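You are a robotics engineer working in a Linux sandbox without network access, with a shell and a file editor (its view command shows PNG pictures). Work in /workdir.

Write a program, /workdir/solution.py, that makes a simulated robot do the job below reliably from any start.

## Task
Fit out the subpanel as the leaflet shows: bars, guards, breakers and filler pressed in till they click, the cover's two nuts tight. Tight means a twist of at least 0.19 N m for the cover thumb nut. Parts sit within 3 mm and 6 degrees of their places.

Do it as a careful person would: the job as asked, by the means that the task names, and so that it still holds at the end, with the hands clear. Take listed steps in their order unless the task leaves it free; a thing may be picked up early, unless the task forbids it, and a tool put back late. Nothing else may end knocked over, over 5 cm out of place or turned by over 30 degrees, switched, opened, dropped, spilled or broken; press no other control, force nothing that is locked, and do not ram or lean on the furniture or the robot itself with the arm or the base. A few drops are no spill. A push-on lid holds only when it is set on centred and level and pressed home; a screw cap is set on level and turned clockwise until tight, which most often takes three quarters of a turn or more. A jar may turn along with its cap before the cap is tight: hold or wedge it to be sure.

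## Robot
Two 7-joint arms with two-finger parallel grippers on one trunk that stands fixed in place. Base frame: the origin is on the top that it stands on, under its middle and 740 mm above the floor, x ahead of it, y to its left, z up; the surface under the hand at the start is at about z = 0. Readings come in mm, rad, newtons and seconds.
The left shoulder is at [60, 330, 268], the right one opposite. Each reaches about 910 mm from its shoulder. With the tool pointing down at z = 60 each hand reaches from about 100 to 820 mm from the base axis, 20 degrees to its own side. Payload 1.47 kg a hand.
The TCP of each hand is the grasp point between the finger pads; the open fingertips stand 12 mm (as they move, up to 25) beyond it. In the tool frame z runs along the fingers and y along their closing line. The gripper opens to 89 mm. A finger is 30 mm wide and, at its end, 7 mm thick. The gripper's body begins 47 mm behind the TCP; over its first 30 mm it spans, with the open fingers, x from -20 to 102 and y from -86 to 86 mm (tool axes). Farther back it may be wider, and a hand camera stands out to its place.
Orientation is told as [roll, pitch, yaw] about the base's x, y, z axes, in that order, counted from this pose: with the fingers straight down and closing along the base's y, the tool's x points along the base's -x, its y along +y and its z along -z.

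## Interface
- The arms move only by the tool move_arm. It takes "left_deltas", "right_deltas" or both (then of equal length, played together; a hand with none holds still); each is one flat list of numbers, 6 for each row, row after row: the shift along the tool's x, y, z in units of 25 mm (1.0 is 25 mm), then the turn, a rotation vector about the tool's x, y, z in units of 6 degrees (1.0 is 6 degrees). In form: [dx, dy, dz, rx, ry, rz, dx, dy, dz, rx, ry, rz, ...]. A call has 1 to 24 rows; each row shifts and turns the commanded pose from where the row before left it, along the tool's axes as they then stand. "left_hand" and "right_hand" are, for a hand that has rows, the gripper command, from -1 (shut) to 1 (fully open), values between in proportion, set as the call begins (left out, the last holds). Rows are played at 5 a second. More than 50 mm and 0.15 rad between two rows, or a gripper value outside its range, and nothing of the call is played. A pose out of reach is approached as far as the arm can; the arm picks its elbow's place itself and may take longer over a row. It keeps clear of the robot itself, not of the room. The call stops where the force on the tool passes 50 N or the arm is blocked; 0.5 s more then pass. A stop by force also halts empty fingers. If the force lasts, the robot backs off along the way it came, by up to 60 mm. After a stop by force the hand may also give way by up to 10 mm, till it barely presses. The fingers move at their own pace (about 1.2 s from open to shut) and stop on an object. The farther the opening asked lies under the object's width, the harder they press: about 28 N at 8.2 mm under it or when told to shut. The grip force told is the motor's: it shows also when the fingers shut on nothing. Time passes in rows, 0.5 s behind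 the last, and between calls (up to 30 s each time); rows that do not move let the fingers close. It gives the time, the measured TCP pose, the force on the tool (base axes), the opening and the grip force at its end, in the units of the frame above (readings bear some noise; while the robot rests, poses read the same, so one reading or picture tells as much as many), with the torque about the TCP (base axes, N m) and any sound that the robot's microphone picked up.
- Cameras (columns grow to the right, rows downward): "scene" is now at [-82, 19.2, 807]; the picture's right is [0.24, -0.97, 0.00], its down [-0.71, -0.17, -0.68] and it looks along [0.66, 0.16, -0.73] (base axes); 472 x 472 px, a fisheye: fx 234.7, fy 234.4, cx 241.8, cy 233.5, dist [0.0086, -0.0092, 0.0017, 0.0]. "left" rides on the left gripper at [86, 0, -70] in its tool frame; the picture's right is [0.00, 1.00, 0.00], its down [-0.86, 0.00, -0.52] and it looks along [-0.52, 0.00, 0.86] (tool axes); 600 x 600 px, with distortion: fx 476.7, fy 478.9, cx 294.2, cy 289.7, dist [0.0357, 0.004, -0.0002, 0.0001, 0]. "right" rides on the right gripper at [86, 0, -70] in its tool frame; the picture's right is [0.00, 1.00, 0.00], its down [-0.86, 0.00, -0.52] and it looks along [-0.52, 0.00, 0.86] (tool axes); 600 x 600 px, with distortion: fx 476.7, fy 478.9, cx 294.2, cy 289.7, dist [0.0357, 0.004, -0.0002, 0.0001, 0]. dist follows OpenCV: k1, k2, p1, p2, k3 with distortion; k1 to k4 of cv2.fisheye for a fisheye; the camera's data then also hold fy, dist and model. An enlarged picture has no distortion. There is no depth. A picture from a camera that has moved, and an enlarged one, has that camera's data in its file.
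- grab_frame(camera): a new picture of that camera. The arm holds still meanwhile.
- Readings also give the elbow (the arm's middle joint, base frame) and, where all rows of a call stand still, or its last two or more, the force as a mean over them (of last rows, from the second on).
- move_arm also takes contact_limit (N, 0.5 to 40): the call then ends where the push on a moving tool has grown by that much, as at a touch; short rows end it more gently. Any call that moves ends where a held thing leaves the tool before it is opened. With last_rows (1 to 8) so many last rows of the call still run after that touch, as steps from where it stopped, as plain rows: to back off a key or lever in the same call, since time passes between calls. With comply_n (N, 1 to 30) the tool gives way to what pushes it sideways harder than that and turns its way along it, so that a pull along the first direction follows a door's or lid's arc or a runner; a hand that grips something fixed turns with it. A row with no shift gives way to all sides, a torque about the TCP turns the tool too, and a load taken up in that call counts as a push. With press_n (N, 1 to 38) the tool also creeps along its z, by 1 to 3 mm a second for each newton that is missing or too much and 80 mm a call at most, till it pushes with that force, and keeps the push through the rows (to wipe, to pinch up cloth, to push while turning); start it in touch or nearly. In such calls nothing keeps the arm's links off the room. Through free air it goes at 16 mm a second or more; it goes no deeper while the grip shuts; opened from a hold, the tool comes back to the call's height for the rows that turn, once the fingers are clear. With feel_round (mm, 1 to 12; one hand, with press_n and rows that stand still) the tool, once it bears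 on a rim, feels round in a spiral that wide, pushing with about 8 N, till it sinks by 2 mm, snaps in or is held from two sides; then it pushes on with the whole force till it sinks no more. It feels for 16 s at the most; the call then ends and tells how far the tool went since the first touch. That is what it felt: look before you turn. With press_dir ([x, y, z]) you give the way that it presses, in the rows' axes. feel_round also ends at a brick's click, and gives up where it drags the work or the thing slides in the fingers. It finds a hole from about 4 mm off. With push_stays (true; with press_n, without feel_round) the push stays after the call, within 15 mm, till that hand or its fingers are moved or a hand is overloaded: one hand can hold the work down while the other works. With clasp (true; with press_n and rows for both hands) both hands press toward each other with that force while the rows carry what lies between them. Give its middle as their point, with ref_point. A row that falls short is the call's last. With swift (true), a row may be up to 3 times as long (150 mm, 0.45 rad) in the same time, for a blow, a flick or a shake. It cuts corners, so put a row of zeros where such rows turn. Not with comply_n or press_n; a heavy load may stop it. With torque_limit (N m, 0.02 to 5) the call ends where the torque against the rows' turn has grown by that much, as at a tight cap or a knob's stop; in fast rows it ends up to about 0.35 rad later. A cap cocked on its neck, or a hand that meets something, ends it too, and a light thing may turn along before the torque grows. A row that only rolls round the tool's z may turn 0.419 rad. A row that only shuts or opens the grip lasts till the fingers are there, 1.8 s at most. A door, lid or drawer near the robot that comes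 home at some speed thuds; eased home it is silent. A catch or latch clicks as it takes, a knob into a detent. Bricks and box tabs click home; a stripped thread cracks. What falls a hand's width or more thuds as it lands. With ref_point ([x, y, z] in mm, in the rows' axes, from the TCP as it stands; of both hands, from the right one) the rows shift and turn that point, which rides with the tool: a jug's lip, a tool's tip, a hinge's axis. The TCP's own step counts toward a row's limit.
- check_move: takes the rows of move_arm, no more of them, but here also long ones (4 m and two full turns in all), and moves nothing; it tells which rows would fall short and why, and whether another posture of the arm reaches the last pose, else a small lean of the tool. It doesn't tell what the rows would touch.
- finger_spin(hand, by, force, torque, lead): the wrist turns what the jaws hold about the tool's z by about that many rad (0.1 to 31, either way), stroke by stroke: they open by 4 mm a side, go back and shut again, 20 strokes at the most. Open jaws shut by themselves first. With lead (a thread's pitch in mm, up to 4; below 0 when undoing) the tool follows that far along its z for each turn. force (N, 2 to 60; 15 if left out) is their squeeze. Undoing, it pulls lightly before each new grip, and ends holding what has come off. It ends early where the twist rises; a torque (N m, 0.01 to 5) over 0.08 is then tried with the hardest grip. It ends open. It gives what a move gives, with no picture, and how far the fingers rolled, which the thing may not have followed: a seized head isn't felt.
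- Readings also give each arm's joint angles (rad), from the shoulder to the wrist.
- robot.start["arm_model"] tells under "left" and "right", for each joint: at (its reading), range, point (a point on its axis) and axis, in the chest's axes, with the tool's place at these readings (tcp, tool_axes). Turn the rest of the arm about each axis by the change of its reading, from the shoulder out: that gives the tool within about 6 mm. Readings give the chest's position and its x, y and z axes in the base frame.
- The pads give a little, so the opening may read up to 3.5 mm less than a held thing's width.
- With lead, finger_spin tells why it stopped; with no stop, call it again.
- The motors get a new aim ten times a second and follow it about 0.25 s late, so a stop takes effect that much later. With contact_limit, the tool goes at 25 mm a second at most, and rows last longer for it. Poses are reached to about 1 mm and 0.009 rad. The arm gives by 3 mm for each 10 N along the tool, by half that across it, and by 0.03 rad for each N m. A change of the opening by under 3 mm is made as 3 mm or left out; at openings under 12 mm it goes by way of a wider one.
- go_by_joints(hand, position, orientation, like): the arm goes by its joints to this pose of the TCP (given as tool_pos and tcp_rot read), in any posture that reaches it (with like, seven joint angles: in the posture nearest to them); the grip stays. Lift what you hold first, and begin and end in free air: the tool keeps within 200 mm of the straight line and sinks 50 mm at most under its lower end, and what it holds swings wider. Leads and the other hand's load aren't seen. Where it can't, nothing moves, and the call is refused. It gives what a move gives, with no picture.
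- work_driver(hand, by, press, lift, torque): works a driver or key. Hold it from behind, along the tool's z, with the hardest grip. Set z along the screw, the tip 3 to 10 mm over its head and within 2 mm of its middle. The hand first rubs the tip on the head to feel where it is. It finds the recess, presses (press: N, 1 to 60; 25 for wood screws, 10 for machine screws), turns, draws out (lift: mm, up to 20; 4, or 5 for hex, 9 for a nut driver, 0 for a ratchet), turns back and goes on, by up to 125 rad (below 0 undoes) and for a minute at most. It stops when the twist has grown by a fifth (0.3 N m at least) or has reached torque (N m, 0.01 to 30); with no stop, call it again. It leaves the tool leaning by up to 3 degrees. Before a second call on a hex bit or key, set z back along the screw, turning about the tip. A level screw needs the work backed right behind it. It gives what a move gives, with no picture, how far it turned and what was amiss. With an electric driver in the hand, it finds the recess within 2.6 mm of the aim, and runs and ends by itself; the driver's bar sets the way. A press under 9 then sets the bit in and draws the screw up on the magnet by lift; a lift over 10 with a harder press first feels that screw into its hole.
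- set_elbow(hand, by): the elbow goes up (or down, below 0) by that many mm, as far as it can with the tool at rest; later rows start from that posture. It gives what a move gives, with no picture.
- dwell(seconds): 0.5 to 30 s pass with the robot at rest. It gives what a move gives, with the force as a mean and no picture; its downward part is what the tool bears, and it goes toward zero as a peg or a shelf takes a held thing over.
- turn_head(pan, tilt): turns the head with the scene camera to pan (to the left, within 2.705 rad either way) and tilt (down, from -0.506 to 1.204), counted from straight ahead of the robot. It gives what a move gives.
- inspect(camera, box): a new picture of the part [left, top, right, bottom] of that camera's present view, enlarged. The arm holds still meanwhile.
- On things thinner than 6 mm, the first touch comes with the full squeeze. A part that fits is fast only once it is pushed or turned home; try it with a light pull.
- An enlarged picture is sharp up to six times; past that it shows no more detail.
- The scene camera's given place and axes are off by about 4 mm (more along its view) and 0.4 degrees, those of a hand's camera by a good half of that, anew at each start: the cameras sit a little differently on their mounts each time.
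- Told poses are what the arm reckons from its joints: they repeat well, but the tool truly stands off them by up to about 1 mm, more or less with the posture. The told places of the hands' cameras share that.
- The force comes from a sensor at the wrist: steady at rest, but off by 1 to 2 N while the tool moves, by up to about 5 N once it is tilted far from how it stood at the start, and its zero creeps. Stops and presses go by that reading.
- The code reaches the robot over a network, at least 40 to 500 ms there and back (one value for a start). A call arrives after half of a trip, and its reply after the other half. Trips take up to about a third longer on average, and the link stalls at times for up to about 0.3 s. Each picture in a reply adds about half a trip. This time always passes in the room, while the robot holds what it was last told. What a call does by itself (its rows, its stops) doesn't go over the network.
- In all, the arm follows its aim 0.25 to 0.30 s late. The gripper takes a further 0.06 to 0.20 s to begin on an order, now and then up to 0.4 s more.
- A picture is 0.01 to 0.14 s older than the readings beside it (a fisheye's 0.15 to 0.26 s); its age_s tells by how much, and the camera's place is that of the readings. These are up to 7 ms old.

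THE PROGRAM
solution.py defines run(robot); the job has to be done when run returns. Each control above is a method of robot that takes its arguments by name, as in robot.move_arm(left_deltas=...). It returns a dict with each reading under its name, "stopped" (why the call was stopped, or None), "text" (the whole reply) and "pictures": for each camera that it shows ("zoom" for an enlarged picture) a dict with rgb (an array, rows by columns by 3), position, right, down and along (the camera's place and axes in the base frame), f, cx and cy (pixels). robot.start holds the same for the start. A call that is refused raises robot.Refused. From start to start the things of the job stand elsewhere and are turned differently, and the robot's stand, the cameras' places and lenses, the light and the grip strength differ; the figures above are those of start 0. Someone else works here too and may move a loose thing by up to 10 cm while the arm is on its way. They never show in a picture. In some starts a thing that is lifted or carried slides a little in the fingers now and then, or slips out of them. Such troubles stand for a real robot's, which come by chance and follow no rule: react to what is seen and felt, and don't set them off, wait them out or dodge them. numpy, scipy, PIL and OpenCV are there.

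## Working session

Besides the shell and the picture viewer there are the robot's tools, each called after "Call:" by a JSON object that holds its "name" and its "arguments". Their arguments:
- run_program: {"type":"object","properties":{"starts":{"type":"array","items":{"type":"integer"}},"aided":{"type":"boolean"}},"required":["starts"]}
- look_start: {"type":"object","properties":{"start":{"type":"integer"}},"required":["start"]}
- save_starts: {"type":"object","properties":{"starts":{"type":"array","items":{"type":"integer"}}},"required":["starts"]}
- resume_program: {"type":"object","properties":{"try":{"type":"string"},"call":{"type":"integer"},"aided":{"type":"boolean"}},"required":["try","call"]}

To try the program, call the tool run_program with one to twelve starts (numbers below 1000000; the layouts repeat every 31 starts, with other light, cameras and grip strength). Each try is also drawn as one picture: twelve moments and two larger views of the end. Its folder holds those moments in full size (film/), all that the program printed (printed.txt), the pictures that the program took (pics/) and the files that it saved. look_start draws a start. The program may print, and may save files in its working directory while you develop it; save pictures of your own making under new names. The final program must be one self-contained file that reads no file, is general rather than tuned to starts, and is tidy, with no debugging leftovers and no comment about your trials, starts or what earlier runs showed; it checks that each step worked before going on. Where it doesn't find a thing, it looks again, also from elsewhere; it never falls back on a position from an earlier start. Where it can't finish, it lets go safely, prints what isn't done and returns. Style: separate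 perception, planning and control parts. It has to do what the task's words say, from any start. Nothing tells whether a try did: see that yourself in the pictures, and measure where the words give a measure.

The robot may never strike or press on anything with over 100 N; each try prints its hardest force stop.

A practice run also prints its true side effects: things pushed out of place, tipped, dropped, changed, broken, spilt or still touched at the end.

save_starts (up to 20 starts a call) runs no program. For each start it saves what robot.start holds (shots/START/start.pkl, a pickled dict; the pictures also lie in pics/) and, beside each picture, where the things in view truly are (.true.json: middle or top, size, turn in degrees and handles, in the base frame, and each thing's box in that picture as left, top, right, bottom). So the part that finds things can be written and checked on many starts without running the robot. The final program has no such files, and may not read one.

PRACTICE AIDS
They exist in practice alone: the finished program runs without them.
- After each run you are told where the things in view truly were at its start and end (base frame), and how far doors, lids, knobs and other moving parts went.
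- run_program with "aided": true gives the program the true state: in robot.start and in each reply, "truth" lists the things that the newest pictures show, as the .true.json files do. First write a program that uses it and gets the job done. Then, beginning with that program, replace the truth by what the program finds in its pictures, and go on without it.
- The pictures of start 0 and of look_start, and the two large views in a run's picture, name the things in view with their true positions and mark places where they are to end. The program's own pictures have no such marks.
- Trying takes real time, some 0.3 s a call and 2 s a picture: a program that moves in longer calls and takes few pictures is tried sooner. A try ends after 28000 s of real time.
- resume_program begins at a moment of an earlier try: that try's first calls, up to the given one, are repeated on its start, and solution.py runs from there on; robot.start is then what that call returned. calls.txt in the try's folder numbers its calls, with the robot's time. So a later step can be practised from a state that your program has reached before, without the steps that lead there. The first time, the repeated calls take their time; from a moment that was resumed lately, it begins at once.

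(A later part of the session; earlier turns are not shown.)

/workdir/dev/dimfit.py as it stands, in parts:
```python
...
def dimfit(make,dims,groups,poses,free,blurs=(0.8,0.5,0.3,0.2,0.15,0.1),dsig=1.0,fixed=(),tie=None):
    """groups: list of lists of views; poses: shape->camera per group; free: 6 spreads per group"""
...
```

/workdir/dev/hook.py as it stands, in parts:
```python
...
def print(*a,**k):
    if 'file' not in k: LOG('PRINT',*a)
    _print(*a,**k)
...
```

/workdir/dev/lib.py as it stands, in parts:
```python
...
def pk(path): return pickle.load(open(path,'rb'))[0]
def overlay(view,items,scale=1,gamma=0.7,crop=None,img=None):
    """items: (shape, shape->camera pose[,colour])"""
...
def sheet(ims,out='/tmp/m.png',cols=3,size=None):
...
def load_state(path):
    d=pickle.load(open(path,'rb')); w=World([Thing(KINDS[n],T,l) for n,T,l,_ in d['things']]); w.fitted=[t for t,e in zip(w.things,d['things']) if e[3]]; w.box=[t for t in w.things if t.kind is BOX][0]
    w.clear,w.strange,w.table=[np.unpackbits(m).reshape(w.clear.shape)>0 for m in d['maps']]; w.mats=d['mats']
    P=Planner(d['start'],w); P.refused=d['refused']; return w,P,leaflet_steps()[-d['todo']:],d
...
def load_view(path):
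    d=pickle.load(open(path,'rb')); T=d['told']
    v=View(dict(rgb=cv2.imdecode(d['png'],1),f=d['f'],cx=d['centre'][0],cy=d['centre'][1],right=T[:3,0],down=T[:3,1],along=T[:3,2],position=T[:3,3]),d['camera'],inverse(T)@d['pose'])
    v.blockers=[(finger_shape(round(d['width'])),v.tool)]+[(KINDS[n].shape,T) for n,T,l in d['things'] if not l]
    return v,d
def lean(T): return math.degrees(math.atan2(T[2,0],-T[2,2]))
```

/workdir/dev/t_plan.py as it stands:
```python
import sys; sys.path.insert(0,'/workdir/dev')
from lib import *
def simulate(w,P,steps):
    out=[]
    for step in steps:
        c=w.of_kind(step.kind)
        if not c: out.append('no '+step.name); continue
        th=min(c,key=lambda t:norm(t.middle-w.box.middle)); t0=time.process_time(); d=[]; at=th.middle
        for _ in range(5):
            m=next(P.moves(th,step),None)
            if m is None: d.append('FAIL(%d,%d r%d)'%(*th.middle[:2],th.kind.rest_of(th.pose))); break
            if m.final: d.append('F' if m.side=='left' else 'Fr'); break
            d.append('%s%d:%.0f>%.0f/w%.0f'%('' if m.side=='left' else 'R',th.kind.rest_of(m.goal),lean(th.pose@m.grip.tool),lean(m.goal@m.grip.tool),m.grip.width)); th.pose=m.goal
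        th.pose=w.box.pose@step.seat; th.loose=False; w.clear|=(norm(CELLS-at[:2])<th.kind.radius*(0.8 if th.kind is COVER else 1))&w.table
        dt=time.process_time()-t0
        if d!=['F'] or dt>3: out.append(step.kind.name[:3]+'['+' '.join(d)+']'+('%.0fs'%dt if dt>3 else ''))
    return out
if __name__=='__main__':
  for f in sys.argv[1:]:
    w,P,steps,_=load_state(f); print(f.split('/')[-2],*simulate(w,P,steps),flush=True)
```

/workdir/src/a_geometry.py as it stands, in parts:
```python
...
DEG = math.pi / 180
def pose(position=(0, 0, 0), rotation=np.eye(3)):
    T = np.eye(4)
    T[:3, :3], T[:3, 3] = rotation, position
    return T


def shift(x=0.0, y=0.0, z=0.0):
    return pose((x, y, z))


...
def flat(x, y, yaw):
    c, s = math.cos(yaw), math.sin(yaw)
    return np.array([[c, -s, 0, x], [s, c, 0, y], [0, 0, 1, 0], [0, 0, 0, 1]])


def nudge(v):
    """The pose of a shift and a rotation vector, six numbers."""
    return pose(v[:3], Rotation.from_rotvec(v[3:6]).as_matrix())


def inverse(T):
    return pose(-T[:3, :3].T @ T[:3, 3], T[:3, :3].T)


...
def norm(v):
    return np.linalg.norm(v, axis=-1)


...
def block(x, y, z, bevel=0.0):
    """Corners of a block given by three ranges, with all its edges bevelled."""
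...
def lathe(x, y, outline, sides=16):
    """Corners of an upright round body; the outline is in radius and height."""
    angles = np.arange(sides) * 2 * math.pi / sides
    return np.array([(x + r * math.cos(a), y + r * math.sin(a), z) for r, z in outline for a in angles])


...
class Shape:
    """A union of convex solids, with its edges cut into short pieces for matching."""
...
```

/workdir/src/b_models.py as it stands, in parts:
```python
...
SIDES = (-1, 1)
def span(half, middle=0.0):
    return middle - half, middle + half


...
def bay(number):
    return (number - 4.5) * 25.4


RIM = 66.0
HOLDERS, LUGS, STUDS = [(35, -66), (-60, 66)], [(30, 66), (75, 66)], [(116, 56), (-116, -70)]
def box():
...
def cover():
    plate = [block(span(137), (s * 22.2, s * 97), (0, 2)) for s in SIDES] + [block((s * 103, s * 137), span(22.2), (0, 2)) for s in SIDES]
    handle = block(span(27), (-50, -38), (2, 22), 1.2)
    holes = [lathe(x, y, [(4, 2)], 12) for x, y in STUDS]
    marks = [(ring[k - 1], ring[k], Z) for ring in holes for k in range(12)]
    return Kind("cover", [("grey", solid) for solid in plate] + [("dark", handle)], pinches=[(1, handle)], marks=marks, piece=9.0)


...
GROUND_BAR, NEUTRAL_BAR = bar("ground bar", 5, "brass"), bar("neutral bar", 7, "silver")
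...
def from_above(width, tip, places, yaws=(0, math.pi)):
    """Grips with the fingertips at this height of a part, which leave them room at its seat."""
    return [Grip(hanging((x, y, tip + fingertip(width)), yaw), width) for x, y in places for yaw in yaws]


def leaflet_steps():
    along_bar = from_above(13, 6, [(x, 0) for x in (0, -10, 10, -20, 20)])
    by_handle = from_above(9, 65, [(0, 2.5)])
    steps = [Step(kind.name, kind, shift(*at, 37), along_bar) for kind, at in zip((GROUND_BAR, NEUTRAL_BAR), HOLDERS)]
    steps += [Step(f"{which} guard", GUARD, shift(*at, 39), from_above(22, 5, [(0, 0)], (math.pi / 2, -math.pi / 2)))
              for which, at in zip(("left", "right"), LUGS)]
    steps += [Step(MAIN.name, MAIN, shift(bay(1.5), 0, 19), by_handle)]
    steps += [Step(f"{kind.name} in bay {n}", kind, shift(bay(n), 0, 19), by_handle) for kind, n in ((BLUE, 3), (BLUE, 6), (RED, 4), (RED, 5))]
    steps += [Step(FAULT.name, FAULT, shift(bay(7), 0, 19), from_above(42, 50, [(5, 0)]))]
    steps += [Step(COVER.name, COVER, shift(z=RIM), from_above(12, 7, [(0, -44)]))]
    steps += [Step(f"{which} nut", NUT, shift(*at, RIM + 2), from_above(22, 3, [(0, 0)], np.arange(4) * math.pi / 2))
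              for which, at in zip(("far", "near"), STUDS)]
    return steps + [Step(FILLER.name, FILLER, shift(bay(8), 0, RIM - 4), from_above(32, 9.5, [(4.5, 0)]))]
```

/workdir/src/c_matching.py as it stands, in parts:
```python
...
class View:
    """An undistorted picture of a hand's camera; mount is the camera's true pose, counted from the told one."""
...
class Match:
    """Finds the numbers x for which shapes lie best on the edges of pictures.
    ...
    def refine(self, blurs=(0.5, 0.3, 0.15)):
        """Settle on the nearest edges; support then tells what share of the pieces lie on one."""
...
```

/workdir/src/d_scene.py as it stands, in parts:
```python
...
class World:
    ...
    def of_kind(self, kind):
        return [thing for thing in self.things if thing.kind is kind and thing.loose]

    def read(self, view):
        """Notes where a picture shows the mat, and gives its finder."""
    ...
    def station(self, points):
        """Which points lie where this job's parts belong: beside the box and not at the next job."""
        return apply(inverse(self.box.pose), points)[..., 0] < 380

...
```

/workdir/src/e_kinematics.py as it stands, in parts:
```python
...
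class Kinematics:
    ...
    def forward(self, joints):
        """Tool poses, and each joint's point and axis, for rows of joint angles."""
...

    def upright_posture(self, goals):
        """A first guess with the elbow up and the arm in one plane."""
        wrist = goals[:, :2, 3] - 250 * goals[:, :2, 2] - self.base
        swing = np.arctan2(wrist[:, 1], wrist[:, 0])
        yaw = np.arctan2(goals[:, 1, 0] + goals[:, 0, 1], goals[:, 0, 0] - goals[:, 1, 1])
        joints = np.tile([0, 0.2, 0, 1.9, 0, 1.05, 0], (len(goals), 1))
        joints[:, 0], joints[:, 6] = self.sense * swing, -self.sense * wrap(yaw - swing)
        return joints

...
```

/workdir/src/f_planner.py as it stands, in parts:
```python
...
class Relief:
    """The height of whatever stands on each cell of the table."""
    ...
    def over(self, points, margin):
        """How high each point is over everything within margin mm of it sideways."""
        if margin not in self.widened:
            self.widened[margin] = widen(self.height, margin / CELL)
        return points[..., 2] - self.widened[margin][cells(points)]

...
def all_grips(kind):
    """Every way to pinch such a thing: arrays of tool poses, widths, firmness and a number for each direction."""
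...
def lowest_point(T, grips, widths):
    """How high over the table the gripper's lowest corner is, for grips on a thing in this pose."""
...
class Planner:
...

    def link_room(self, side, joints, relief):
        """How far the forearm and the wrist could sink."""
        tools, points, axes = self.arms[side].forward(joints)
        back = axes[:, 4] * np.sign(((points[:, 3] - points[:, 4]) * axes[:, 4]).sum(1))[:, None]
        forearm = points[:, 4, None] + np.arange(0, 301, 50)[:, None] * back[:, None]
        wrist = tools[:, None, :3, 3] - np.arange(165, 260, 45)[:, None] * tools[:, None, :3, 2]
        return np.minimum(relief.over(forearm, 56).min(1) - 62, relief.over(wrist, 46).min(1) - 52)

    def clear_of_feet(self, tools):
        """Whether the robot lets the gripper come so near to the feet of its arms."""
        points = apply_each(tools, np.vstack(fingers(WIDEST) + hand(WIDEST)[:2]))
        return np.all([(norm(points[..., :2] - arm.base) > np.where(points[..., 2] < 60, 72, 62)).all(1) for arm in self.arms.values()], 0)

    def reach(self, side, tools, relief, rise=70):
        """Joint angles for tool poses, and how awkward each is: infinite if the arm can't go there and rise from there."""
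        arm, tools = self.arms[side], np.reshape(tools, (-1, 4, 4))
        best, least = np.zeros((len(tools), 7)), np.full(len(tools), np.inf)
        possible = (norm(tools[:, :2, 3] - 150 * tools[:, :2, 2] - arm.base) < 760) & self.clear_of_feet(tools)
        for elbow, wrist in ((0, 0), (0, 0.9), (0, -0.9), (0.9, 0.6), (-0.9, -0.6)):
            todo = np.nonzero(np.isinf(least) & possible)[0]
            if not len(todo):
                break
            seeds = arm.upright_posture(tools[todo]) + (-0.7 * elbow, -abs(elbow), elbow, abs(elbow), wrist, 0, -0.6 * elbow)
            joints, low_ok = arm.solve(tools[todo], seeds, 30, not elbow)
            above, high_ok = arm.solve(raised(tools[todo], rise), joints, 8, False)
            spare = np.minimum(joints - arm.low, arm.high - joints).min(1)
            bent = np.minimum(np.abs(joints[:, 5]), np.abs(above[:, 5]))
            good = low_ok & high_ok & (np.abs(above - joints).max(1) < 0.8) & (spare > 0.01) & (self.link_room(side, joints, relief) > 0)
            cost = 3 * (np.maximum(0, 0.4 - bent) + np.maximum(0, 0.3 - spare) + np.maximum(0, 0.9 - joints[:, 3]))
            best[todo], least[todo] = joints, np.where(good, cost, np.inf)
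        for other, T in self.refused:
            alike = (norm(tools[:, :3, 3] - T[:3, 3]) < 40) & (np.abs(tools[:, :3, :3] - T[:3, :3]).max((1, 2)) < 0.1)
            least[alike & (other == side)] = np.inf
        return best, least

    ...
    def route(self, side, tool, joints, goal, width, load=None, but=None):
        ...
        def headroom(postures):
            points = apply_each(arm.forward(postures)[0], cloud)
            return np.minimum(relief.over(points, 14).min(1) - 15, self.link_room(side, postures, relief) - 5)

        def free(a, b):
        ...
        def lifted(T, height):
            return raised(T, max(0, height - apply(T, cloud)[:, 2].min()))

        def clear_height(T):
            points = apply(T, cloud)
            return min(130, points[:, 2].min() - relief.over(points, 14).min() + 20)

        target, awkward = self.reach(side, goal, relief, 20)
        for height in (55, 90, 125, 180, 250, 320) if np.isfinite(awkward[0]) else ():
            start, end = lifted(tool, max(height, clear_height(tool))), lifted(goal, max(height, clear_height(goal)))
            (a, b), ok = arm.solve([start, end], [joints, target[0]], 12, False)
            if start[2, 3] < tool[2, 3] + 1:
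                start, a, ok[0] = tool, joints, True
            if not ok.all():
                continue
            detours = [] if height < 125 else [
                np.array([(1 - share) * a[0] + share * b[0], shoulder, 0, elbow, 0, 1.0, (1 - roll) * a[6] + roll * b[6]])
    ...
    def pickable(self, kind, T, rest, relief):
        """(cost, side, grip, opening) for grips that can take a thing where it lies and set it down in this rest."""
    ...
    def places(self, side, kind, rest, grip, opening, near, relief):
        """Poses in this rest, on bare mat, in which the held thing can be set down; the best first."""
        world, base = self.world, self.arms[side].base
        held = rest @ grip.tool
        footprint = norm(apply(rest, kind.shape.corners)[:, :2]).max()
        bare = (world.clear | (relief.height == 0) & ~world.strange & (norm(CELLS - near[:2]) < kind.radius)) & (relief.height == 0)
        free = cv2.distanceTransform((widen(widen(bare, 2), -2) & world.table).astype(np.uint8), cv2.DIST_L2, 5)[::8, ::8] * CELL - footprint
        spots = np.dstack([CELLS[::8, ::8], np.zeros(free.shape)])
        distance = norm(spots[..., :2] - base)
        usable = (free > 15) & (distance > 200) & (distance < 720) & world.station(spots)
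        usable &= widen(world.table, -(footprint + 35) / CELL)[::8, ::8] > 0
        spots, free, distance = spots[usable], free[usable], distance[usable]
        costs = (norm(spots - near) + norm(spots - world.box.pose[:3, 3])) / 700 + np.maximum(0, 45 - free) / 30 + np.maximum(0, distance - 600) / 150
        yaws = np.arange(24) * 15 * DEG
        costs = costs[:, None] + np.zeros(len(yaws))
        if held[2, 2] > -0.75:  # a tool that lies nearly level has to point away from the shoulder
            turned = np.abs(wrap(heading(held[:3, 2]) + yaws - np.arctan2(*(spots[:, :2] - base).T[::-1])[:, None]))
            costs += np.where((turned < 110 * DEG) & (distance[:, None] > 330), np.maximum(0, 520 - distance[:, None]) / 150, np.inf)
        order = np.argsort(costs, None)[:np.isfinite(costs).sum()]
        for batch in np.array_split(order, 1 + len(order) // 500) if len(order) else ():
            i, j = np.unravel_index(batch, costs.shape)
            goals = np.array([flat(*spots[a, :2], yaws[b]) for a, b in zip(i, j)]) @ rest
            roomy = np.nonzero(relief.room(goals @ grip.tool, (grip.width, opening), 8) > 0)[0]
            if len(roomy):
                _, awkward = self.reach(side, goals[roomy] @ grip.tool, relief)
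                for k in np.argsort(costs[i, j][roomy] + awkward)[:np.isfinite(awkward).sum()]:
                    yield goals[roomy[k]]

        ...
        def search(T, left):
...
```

View /tmp/m.png

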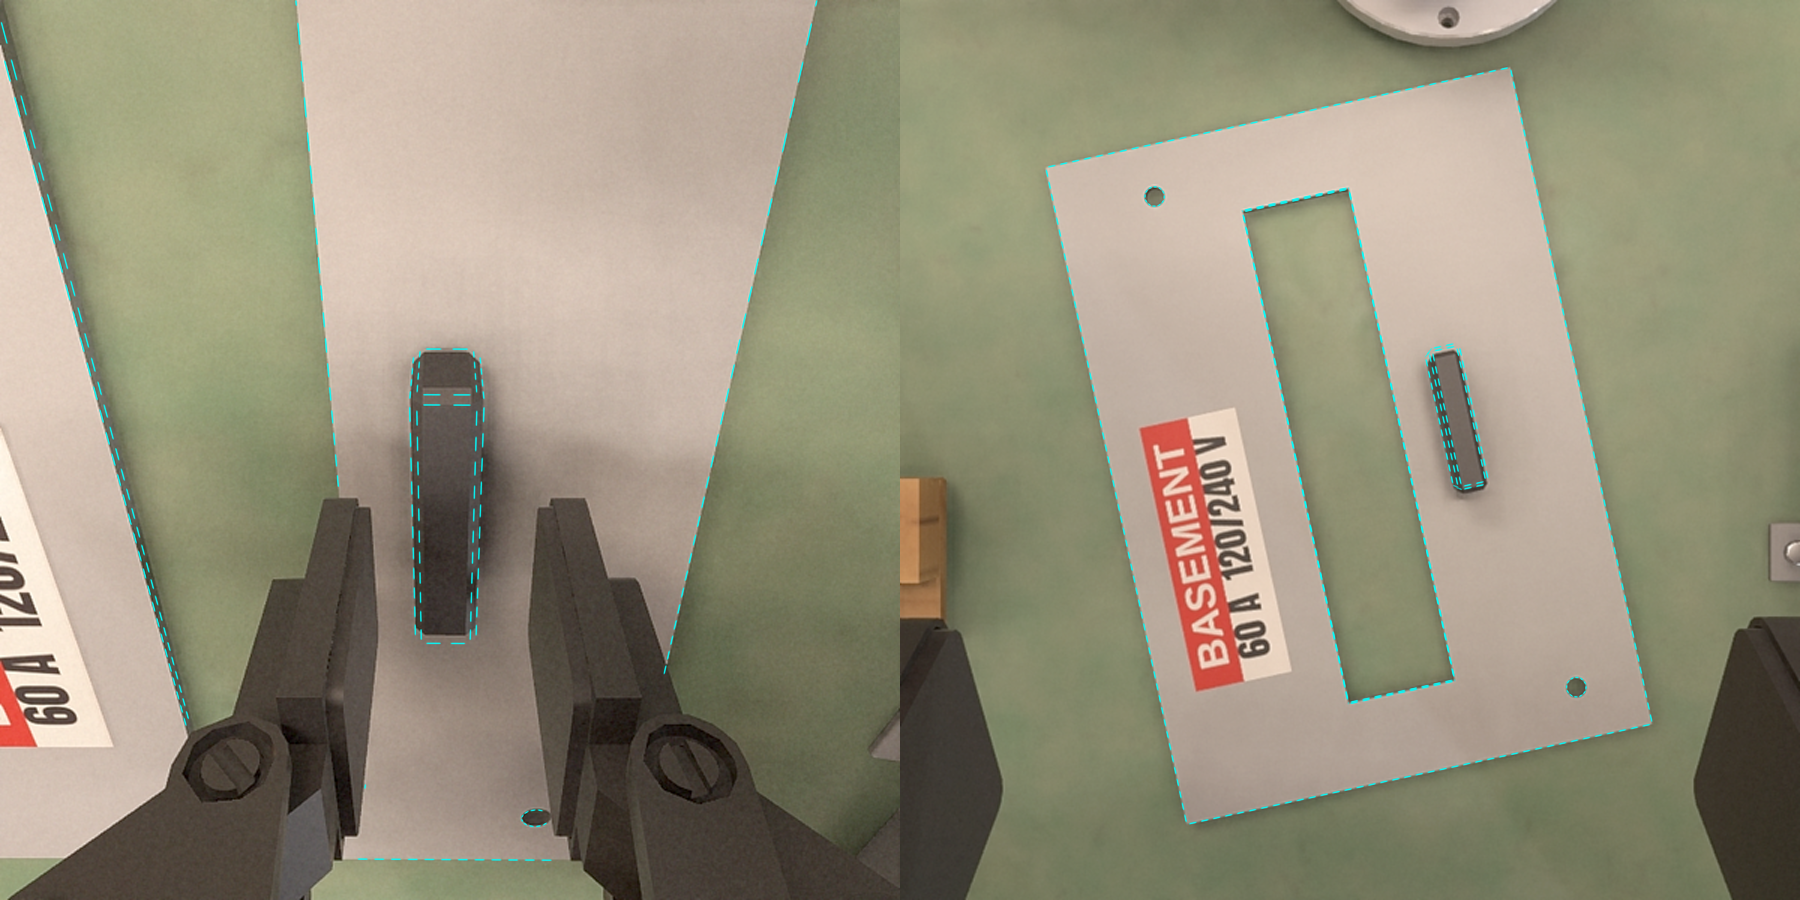

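```bash
cd /workdir; export OMP_NUM_THREADS=1 OPENBLAS_NUM_THREADS=1; cat > /tmp/cf2.py <<'E'
import sys; sys.path.insert(0,'/workdir/dev')
from dimfit import *
v,d=load_view('runs/019_start65/k0091_pre.pkl')
views=[v]+[View(pk(f'runs/006_start3/cover{k}.pkl')) for k in range(2)]
def make(D):
    g=lambda k:D[k]
    z=(g('b'),g('t'))
    plate=[block(span(137),(22.2,97),z),block(span(137),(-97,-22.2),z),block((-137,-103),span(22.2),z),block((103,137),span(22.2),z)]
    handle=block(span(g('hl')),span(6,-44),(g('t'),g('h')),g('bev'))
    holes=[lathe(a,b,[(4,g('t'))],12) for a,b in STUDS]
    marks=[(ring[k-1],ring[k],Z) for ring in holes for k in range(12)]
    return Shape(plate+[handle],5.0,marks)
T0=flat(287,-370,-168*DEG)
print(d['T'])
for hl in (25,27,29):
  for t in (2,3.5):
    D=dict(t=t,b=0,hl=hl,h=22,bev=1.3)
    S=make(D); poses=[]
    for w in views:
        m=Match([(w,S,lambda x:inverse(w.pose)@T0@nudge(x))],(3,3,2,.003,.003,.015)).search(8).search(3).refine(); poses.append(inverse(w.pose)@T0@nudge(m.x))
    D,poses,acc=dimfit(make,D,[[w] for w in views],poses,[3,3,3,.01,.01,.01],blurs=(1.0,0.8,0.5,0.3,0.2,0.15),dsig=2.0,fixed=('b',))
    print('   ',[(w.pose@T)[:3,3] for w,T in zip(views,poses)])
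S=make(D)
sheet([overlay(views[0],[(S,poses[0])],3,crop=(150,200,450,500)),overlay(views[1],[(S,poses[1])],6,crop=(280,200,430,350))],cols=2)
E
python3 /tmp/cf2.py
```

```text
[[  -0.98    0.21    0.    285.59]
 [  -0.21   -0.98    0.   -368.49]
 [   0.      0.      1.      0.  ]
 [   0.      0.      0.      1.  ]]
support 0.81 t=0.52(0.46) hl=25.71(0.49) h=20.00(1.03) bev=0.21(0.20)
    [array([ 285.64, -369.16,    5.45]), array([ 285.2 , -372.05,    3.77]), array([ 285.84, -371.81,    3.5 ])]
support 0.76 t=3.86(0.48) hl=26.03(0.44) h=21.89(0.98) bev=0.12(0.20)
    [array([ 286.77, -368.89,    1.83]), array([ 285.23, -372.04,    0.62]), array([ 285.6 , -371.92,    0.5 ])]
support 0.82 t=0.55(0.47) hl=25.98(0.46) h=19.31(1.00) bev=0.18(0.20)
    [array([ 286.32, -369.02,    5.37]), array([ 285.2 , -372.04,    3.74]), array([ 285.85, -371.81,    3.44])]
support 0.77 t=3.98(0.48) hl=27.84(0.42) h=20.28(0.95) bev=0.07(0.20)
    [array([ 286.52, -368.94,    1.78]), array([ 285.24, -372.03,    0.51]), array([ 285.6 , -371.92,    0.29])]
support 0.81 t=0.55(0.47) hl=26.51(0.48) h=19.32(1.00) bev=0.19(0.20)
    [array([ 286.83, -368.91,    5.34]), array([ 285.16, -372.05,    3.74]), array([ 285.85, -371.81,    3.42])]
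support 0.77 t=3.99(0.48) hl=27.95(0.42) h=20.19(0.94) bev=0.08(0.20)
    [array([ 286.68, -368.91,    1.75]), array([ 285.25, -372.02,    0.5 ]), array([ 285.6 , -371.92,    0.3 ])]
```

View /tmp/m.png

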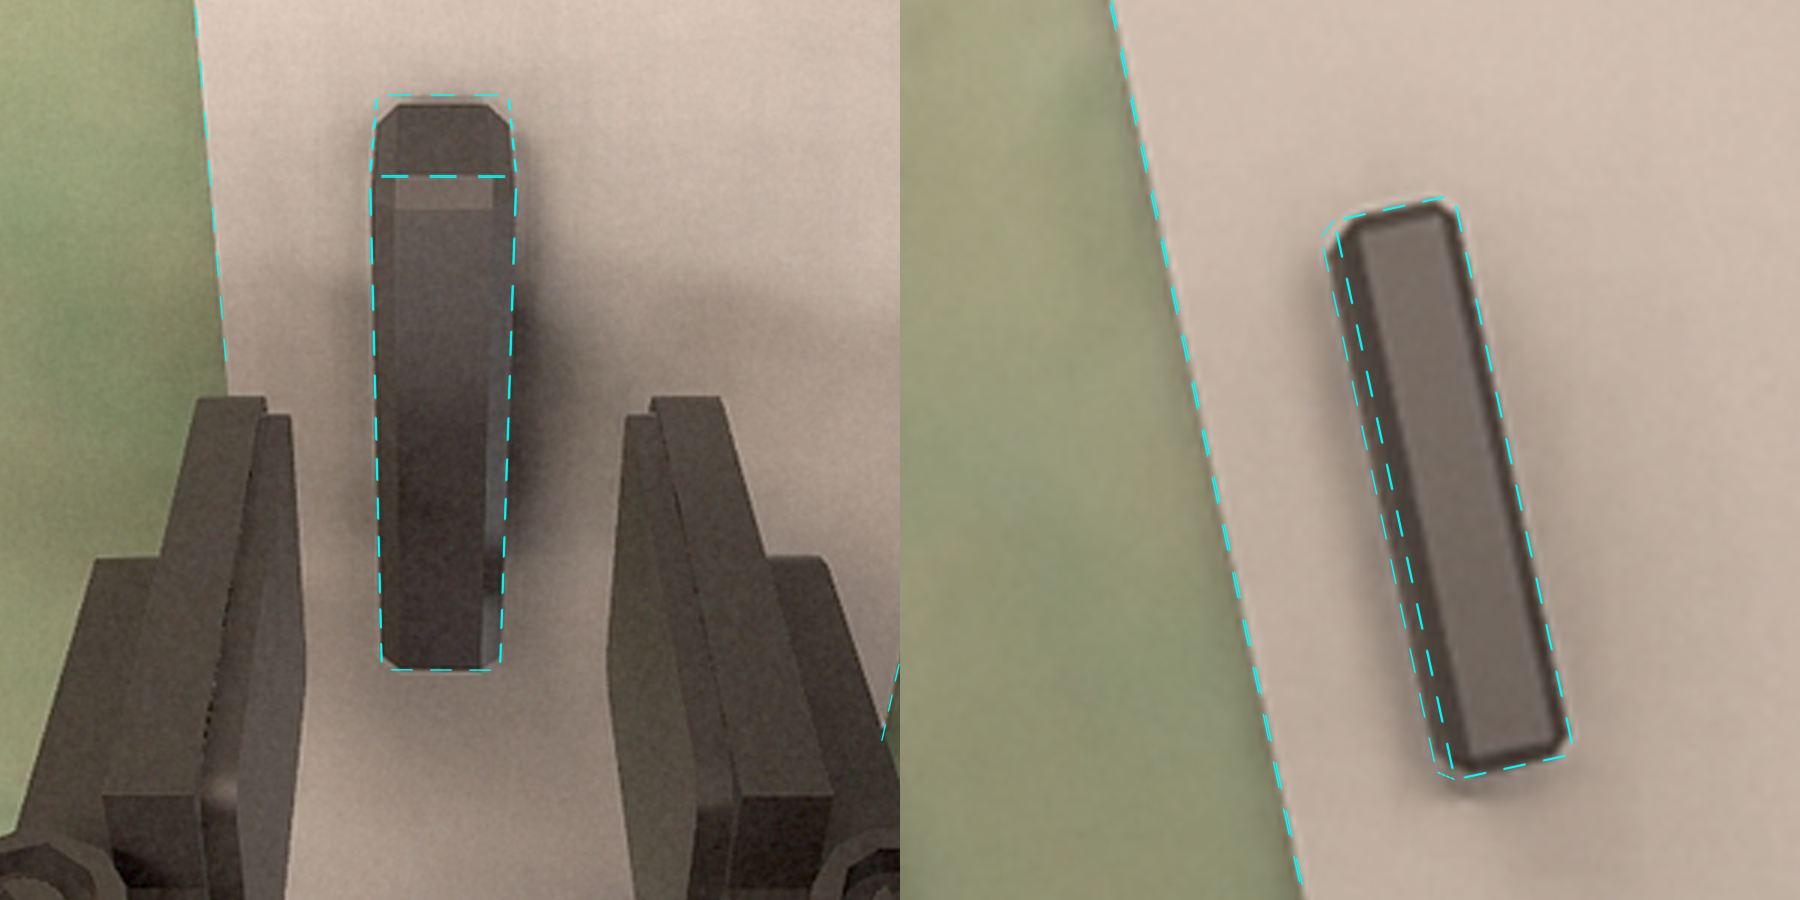

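```bash
cd /workdir; ls runs/019_start65/film; python3 -c "
from PIL import Image
import glob
f=sorted(glob.glob('runs/019_start65/film/*'))
for a in f[-4:]: print(a,Image.open(a).size)"
```

```text
00_0s.png
01_6s.png
02_6s.png
03_17s.png
04_25s.png
05_36s.png
06_36s.png
07_42s.png
08_48s.png
09_53s.png
10_53s.png
11_57s.png
runs/019_start65/film/08_48s.png (640, 400)
runs/019_start65/film/09_53s.png (640, 400)
runs/019_start65/film/10_53s.png (640, 400)
runs/019_start65/film/11_57s.png (640, 400)
```

```bash
cd /workdir; export OMP_NUM_THREADS=1 OPENBLAS_NUM_THREADS=1; sed -i 's/for hl in (25,27,29):/for hl in (26,28):/; s/for t in (2,3.5):/for t in (3,4,5):/; s/bev=1.3/bev=2.1/; s/blurs=(1.0,0.8,0.5,0.3,0.2,0.15)/blurs=(0.5,0.3,0.2,0.15)/; s/,cols=2)/,cols=2,size=500)/' /tmp/cf2.py; python3 /tmp/cf2.py | tail -12
```

```text
support 0.76 t=3.63(0.49) hl=27.91(0.44) h=21.59(0.96) bev=1.96(0.19)
    [array([ 286.82, -368.87,    2.01]), array([ 285.22, -372.03,    0.91]), array([ 285.87, -371.87,    0.55])]
support 0.77 t=3.94(0.48) hl=27.86(0.44) h=21.99(0.96) bev=1.96(0.19)
    [array([ 286.68, -368.91,    1.79]), array([ 285.24, -372.02,    0.55]), array([ 285.6 , -371.92,    0.42])]
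support 0.77 t=4.10(0.48) hl=27.83(0.44) h=22.20(0.96) bev=1.97(0.20)
    [array([ 286.61, -368.93,    1.68]), array([ 285.25, -372.02,    0.34]), array([ 285.62, -371.92,    0.21])]
support 0.76 t=3.62(0.49) hl=27.98(0.44) h=21.62(0.96) bev=1.98(0.19)
    [array([ 286.8 , -368.87,    2.02]), array([ 285.23, -372.03,    0.92]), array([ 285.89, -371.87,    0.5 ])]
support 0.77 t=3.95(0.48) hl=27.98(0.44) h=21.90(0.95) bev=1.97(0.19)
    [array([ 286.8 , -368.89,    1.76]), array([ 285.25, -372.02,    0.53]), array([ 285.6 , -371.91,    0.42])]
support 0.77 t=4.13(0.48) hl=28.00(0.44) h=21.98(0.95) bev=1.97(0.19)
    [array([ 286.84, -368.89,    1.65]), array([ 285.25, -372.02,    0.32]), array([ 285.62, -371.91,    0.24])]
```

View /workdir/runs/019_start65/film/11_57s.png

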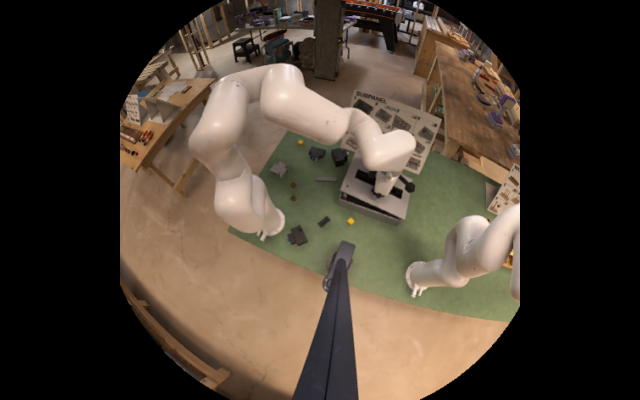

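```bash
cd /workdir; export OMP_NUM_THREADS=1 OPENBLAS_NUM_THREADS=1; python3 - <<'E'
import re
def sub(f,a,b,n=1):
    s=open(f).read(); assert s.count(a)>=1,(f,a); open(f,'w').write(s.replace(a,b) if n==0 else s.replace(a,b,n))
m='src/b_models.py'
sub(m,'''    plate = [block(span(137), (s * 22.2, s * 97), (0, 2)) for s in SIDES] + [block((s * 103, s * 137), span(22.2), (0, 2)) for s in SIDES]
    handle = block(span(27), (-50, -38), (2, 22), 1.2)
    holes = [lathe(x, y, [(4, 2)], 12) for x, y in STUDS]''','''    plate = [block(span(137), (s * 22.2, s * 97), (0, PLATE)) for s in SIDES]
    plate += [block((s * 103, s * 137), span(22.2), (0, PLATE)) for s in SIDES]
    handle = block(span(28), (-50, -38), (PLATE - 2, 22), 2)
    holes = [lathe(x, y, [(4, PLATE)], 12) for x, y in STUDS]''')
sub(m,'RIM = 66.0','RIM, PLATE = 66.0, 4.0  # the height of the box, and the thickness of its cover')
sub(m,'shift(*at, RIM + 2)','shift(*at, RIM + PLATE)')
sub(m,'shift(bay(8), 0, RIM - 4)','shift(bay(8), 0, RIM + PLATE - 6)')
sub(m,'from_above(12, 7, [(0, -44)])','from_above(12, 6.5, [(0, -44)])')

p='src/f_planner.py'
sub(p,'''    def link_room(self, side, joints, relief):
        """How far the forearm and the wrist could sink."""
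        tools, points, axes = self.arms[side].forward(joints)
        back = axes[:, 4] * np.sign(((points[:, 3] - points[:, 4]) * axes[:, 4]).sum(1))[:, None]
        forearm = points[:, 4, None] + np.arange(0, 301, 50)[:, None] * back[:, None]
        wrist = tools[:, None, :3, 3] - np.arange(165, 260, 45)[:, None] * tools[:, None, :3, 2]
        return np.minimum(relief.over(forearm, 56).min(1) - 62, relief.over(wrist, 46).min(1) - 52)
''','''    def link_room(self, side, joints, relief):
        """How far the forearm and the wrist could sink."""
        forearm, wrist = self.arms[side].spine(joints)
        return np.minimum(relief.over(forearm, 56).min(1) - 62, relief.over(wrist, 46).min(1) - 52)

    def elbow_room(self, side, joints):
        """How far the forearm and the wrist keep from the mast and from the other arm's trunk."""
        points = np.hstack(self.arms[side].spine(joints))
        mast = np.hypot(points[..., 0] + (points[..., 2] - 85) / 9, points[..., 1])
        other = next(arm for name, arm in self.arms.items() if name != side)
        return np.minimum(mast - 90, norm(points[..., :2] - other.base) - 115).min(1)
''')
sub(p,'''            good = low_ok & high_ok & (np.abs(above - joints).max(1) < 0.8) & (spare > 0.01) & (self.link_room(side, joints, relief) > 0)
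            cost = 3 * (np.maximum(0, 0.4 - bent) + np.maximum(0, 0.3 - spare) + np.maximum(0, 0.9 - joints[:, 3]))
''','''            room = np.minimum(self.elbow_room(side, joints), self.elbow_room(side, above))
            good = low_ok & high_ok & (np.abs(above - joints).max(1) < 0.8) & (spare > 0.01)
            good &= (room > 0) & (self.link_room(side, joints, relief) > 0)
            cost = 3 * np.maximum(0, [0.4 - bent, 0.3 - spare, 0.9 - joints[:, 3], 0.6 - room / 100]).sum(0)
''')
sub(p,'''            return np.minimum(relief.over(points, 14).min(1) - 15, self.link_room(side, postures, relief) - 5)
''','''            return np.min([relief.over(points, 14).min(1) - 15, self.link_room(side, postures, relief) - 5,
                           self.elbow_room(side, postures) - 10], 0)
''')
sub(p,'for height in (55, 90, 125, 180, 250, 320)','for height in (80, 125, 180, 250, 320, 40)')
sub(p,'usable = (free > 15) & (distance > 200) & (distance < 720) & world.station(spots)','usable = (free > 15) & (distance > 220) & (distance < 720) & (spots[..., 0] > 120) & world.station(spots)')
sub(p,'''        costs = (norm(spots - near) + norm(spots - world.box.pose[:3, 3])) / 700 + np.maximum(0, 45 - free) / 30 + np.maximum(0, distance - 600) / 150
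''','''        costs = (norm(spots - near) + norm(spots - world.box.pose[:3, 3])) / 700
        costs += np.maximum(0, [(45 - free) / 30, (distance - 600) / 150, (300 - distance) / 100, (280 - spots[:, 0]) / 120]).sum(0)
''')
k='src/e_kinematics.py'
sub(k,'''    def upright_posture''','''    def spine(self, joints):
        """Points along the middle of the forearm, and of the wrist."""
        tools, points, axes = self.forward(joints)
        back = axes[:, 4] * np.sign(((points[:, 3] - points[:, 4]) * axes[:, 4]).sum(1))[:, None]
        return (points[:, 4, None] + np.arange(0, 301, 50)[:, None] * back[:, None],
                tools[:, None, :3, 3] - np.arange(165, 260, 45)[:, None] * tools[:, None, :3, 2])

    def upright_posture''')
E
time python3 dev/t_plan.py runs/016_start3/s0073.pkl
python3 - <<'E'
import sys; sys.path.insert(0,'/workdir/dev')
from lib import *
w,P,steps,d=load_state('runs/019_start3/s0094.pkl')
th=w.of_kind(GROUND_BAR)[0]; print(th.pose)
rel=Relief(w,th); kind=th.kind; T=th.pose; rest=kind.rests[0]
tools, widths, firmness, family = all_grips(kind)
at_pick, at_rest = T[2] @ tools, rest[2] @ tools
keep = np.nonzero((at_pick[:, 2] < 0.01) & (at_rest[:, 2] < 0.01) & (np.abs(at_pick[:, 1]) < 0.6) & (np.abs(at_rest[:, 1]) < 0.1))[0]
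print(len(keep), np.unique(widths[keep]))
spare = np.minimum(*(lowest_point(P_, tools[keep], widths[keep]) for P_ in (T, rest))); print(np.sort(spare)[-10:])
print([(round(c,2),s,round(lean(T@g.tool)),o) for c,s,g,o in P.pickable(kind,T,rest,rel)])
E
```

```text
016_start3 gro[1:0>0/w16 2:-7>83/w16 0:-30>60/w13 F]18s neu[2:-7>83/w16 2:60>60/w13 F]11s mai[0:-23>67/w72 F]4s blu[0:52>-38/w72 F]4s blu[1:45>45/w72 0:-23>67/w72 F]9s red[1:0>0/w72 0:-0>90/w42 F]9s red[0:-7>83/w42 F] gro[0:52>-38/w72 F]3s nut[Fr] nut[Fr] fil[Fr]
[[ -0.26  -0.     0.97 143.84]
 [  0.97  -0.     0.26 -86.19]
 [  0.     1.     0.     6.5 ]
 [  0.     0.     0.     1.  ]]
6976 [72.]
[-3.15 -2.96 -2.84 -2.66 -2.58 -2.49 -2.21 -2.09 -1.19 -1.1 ]
[]
real	1m6.555s
user	1m5.297s
sys	0m0.685s
```

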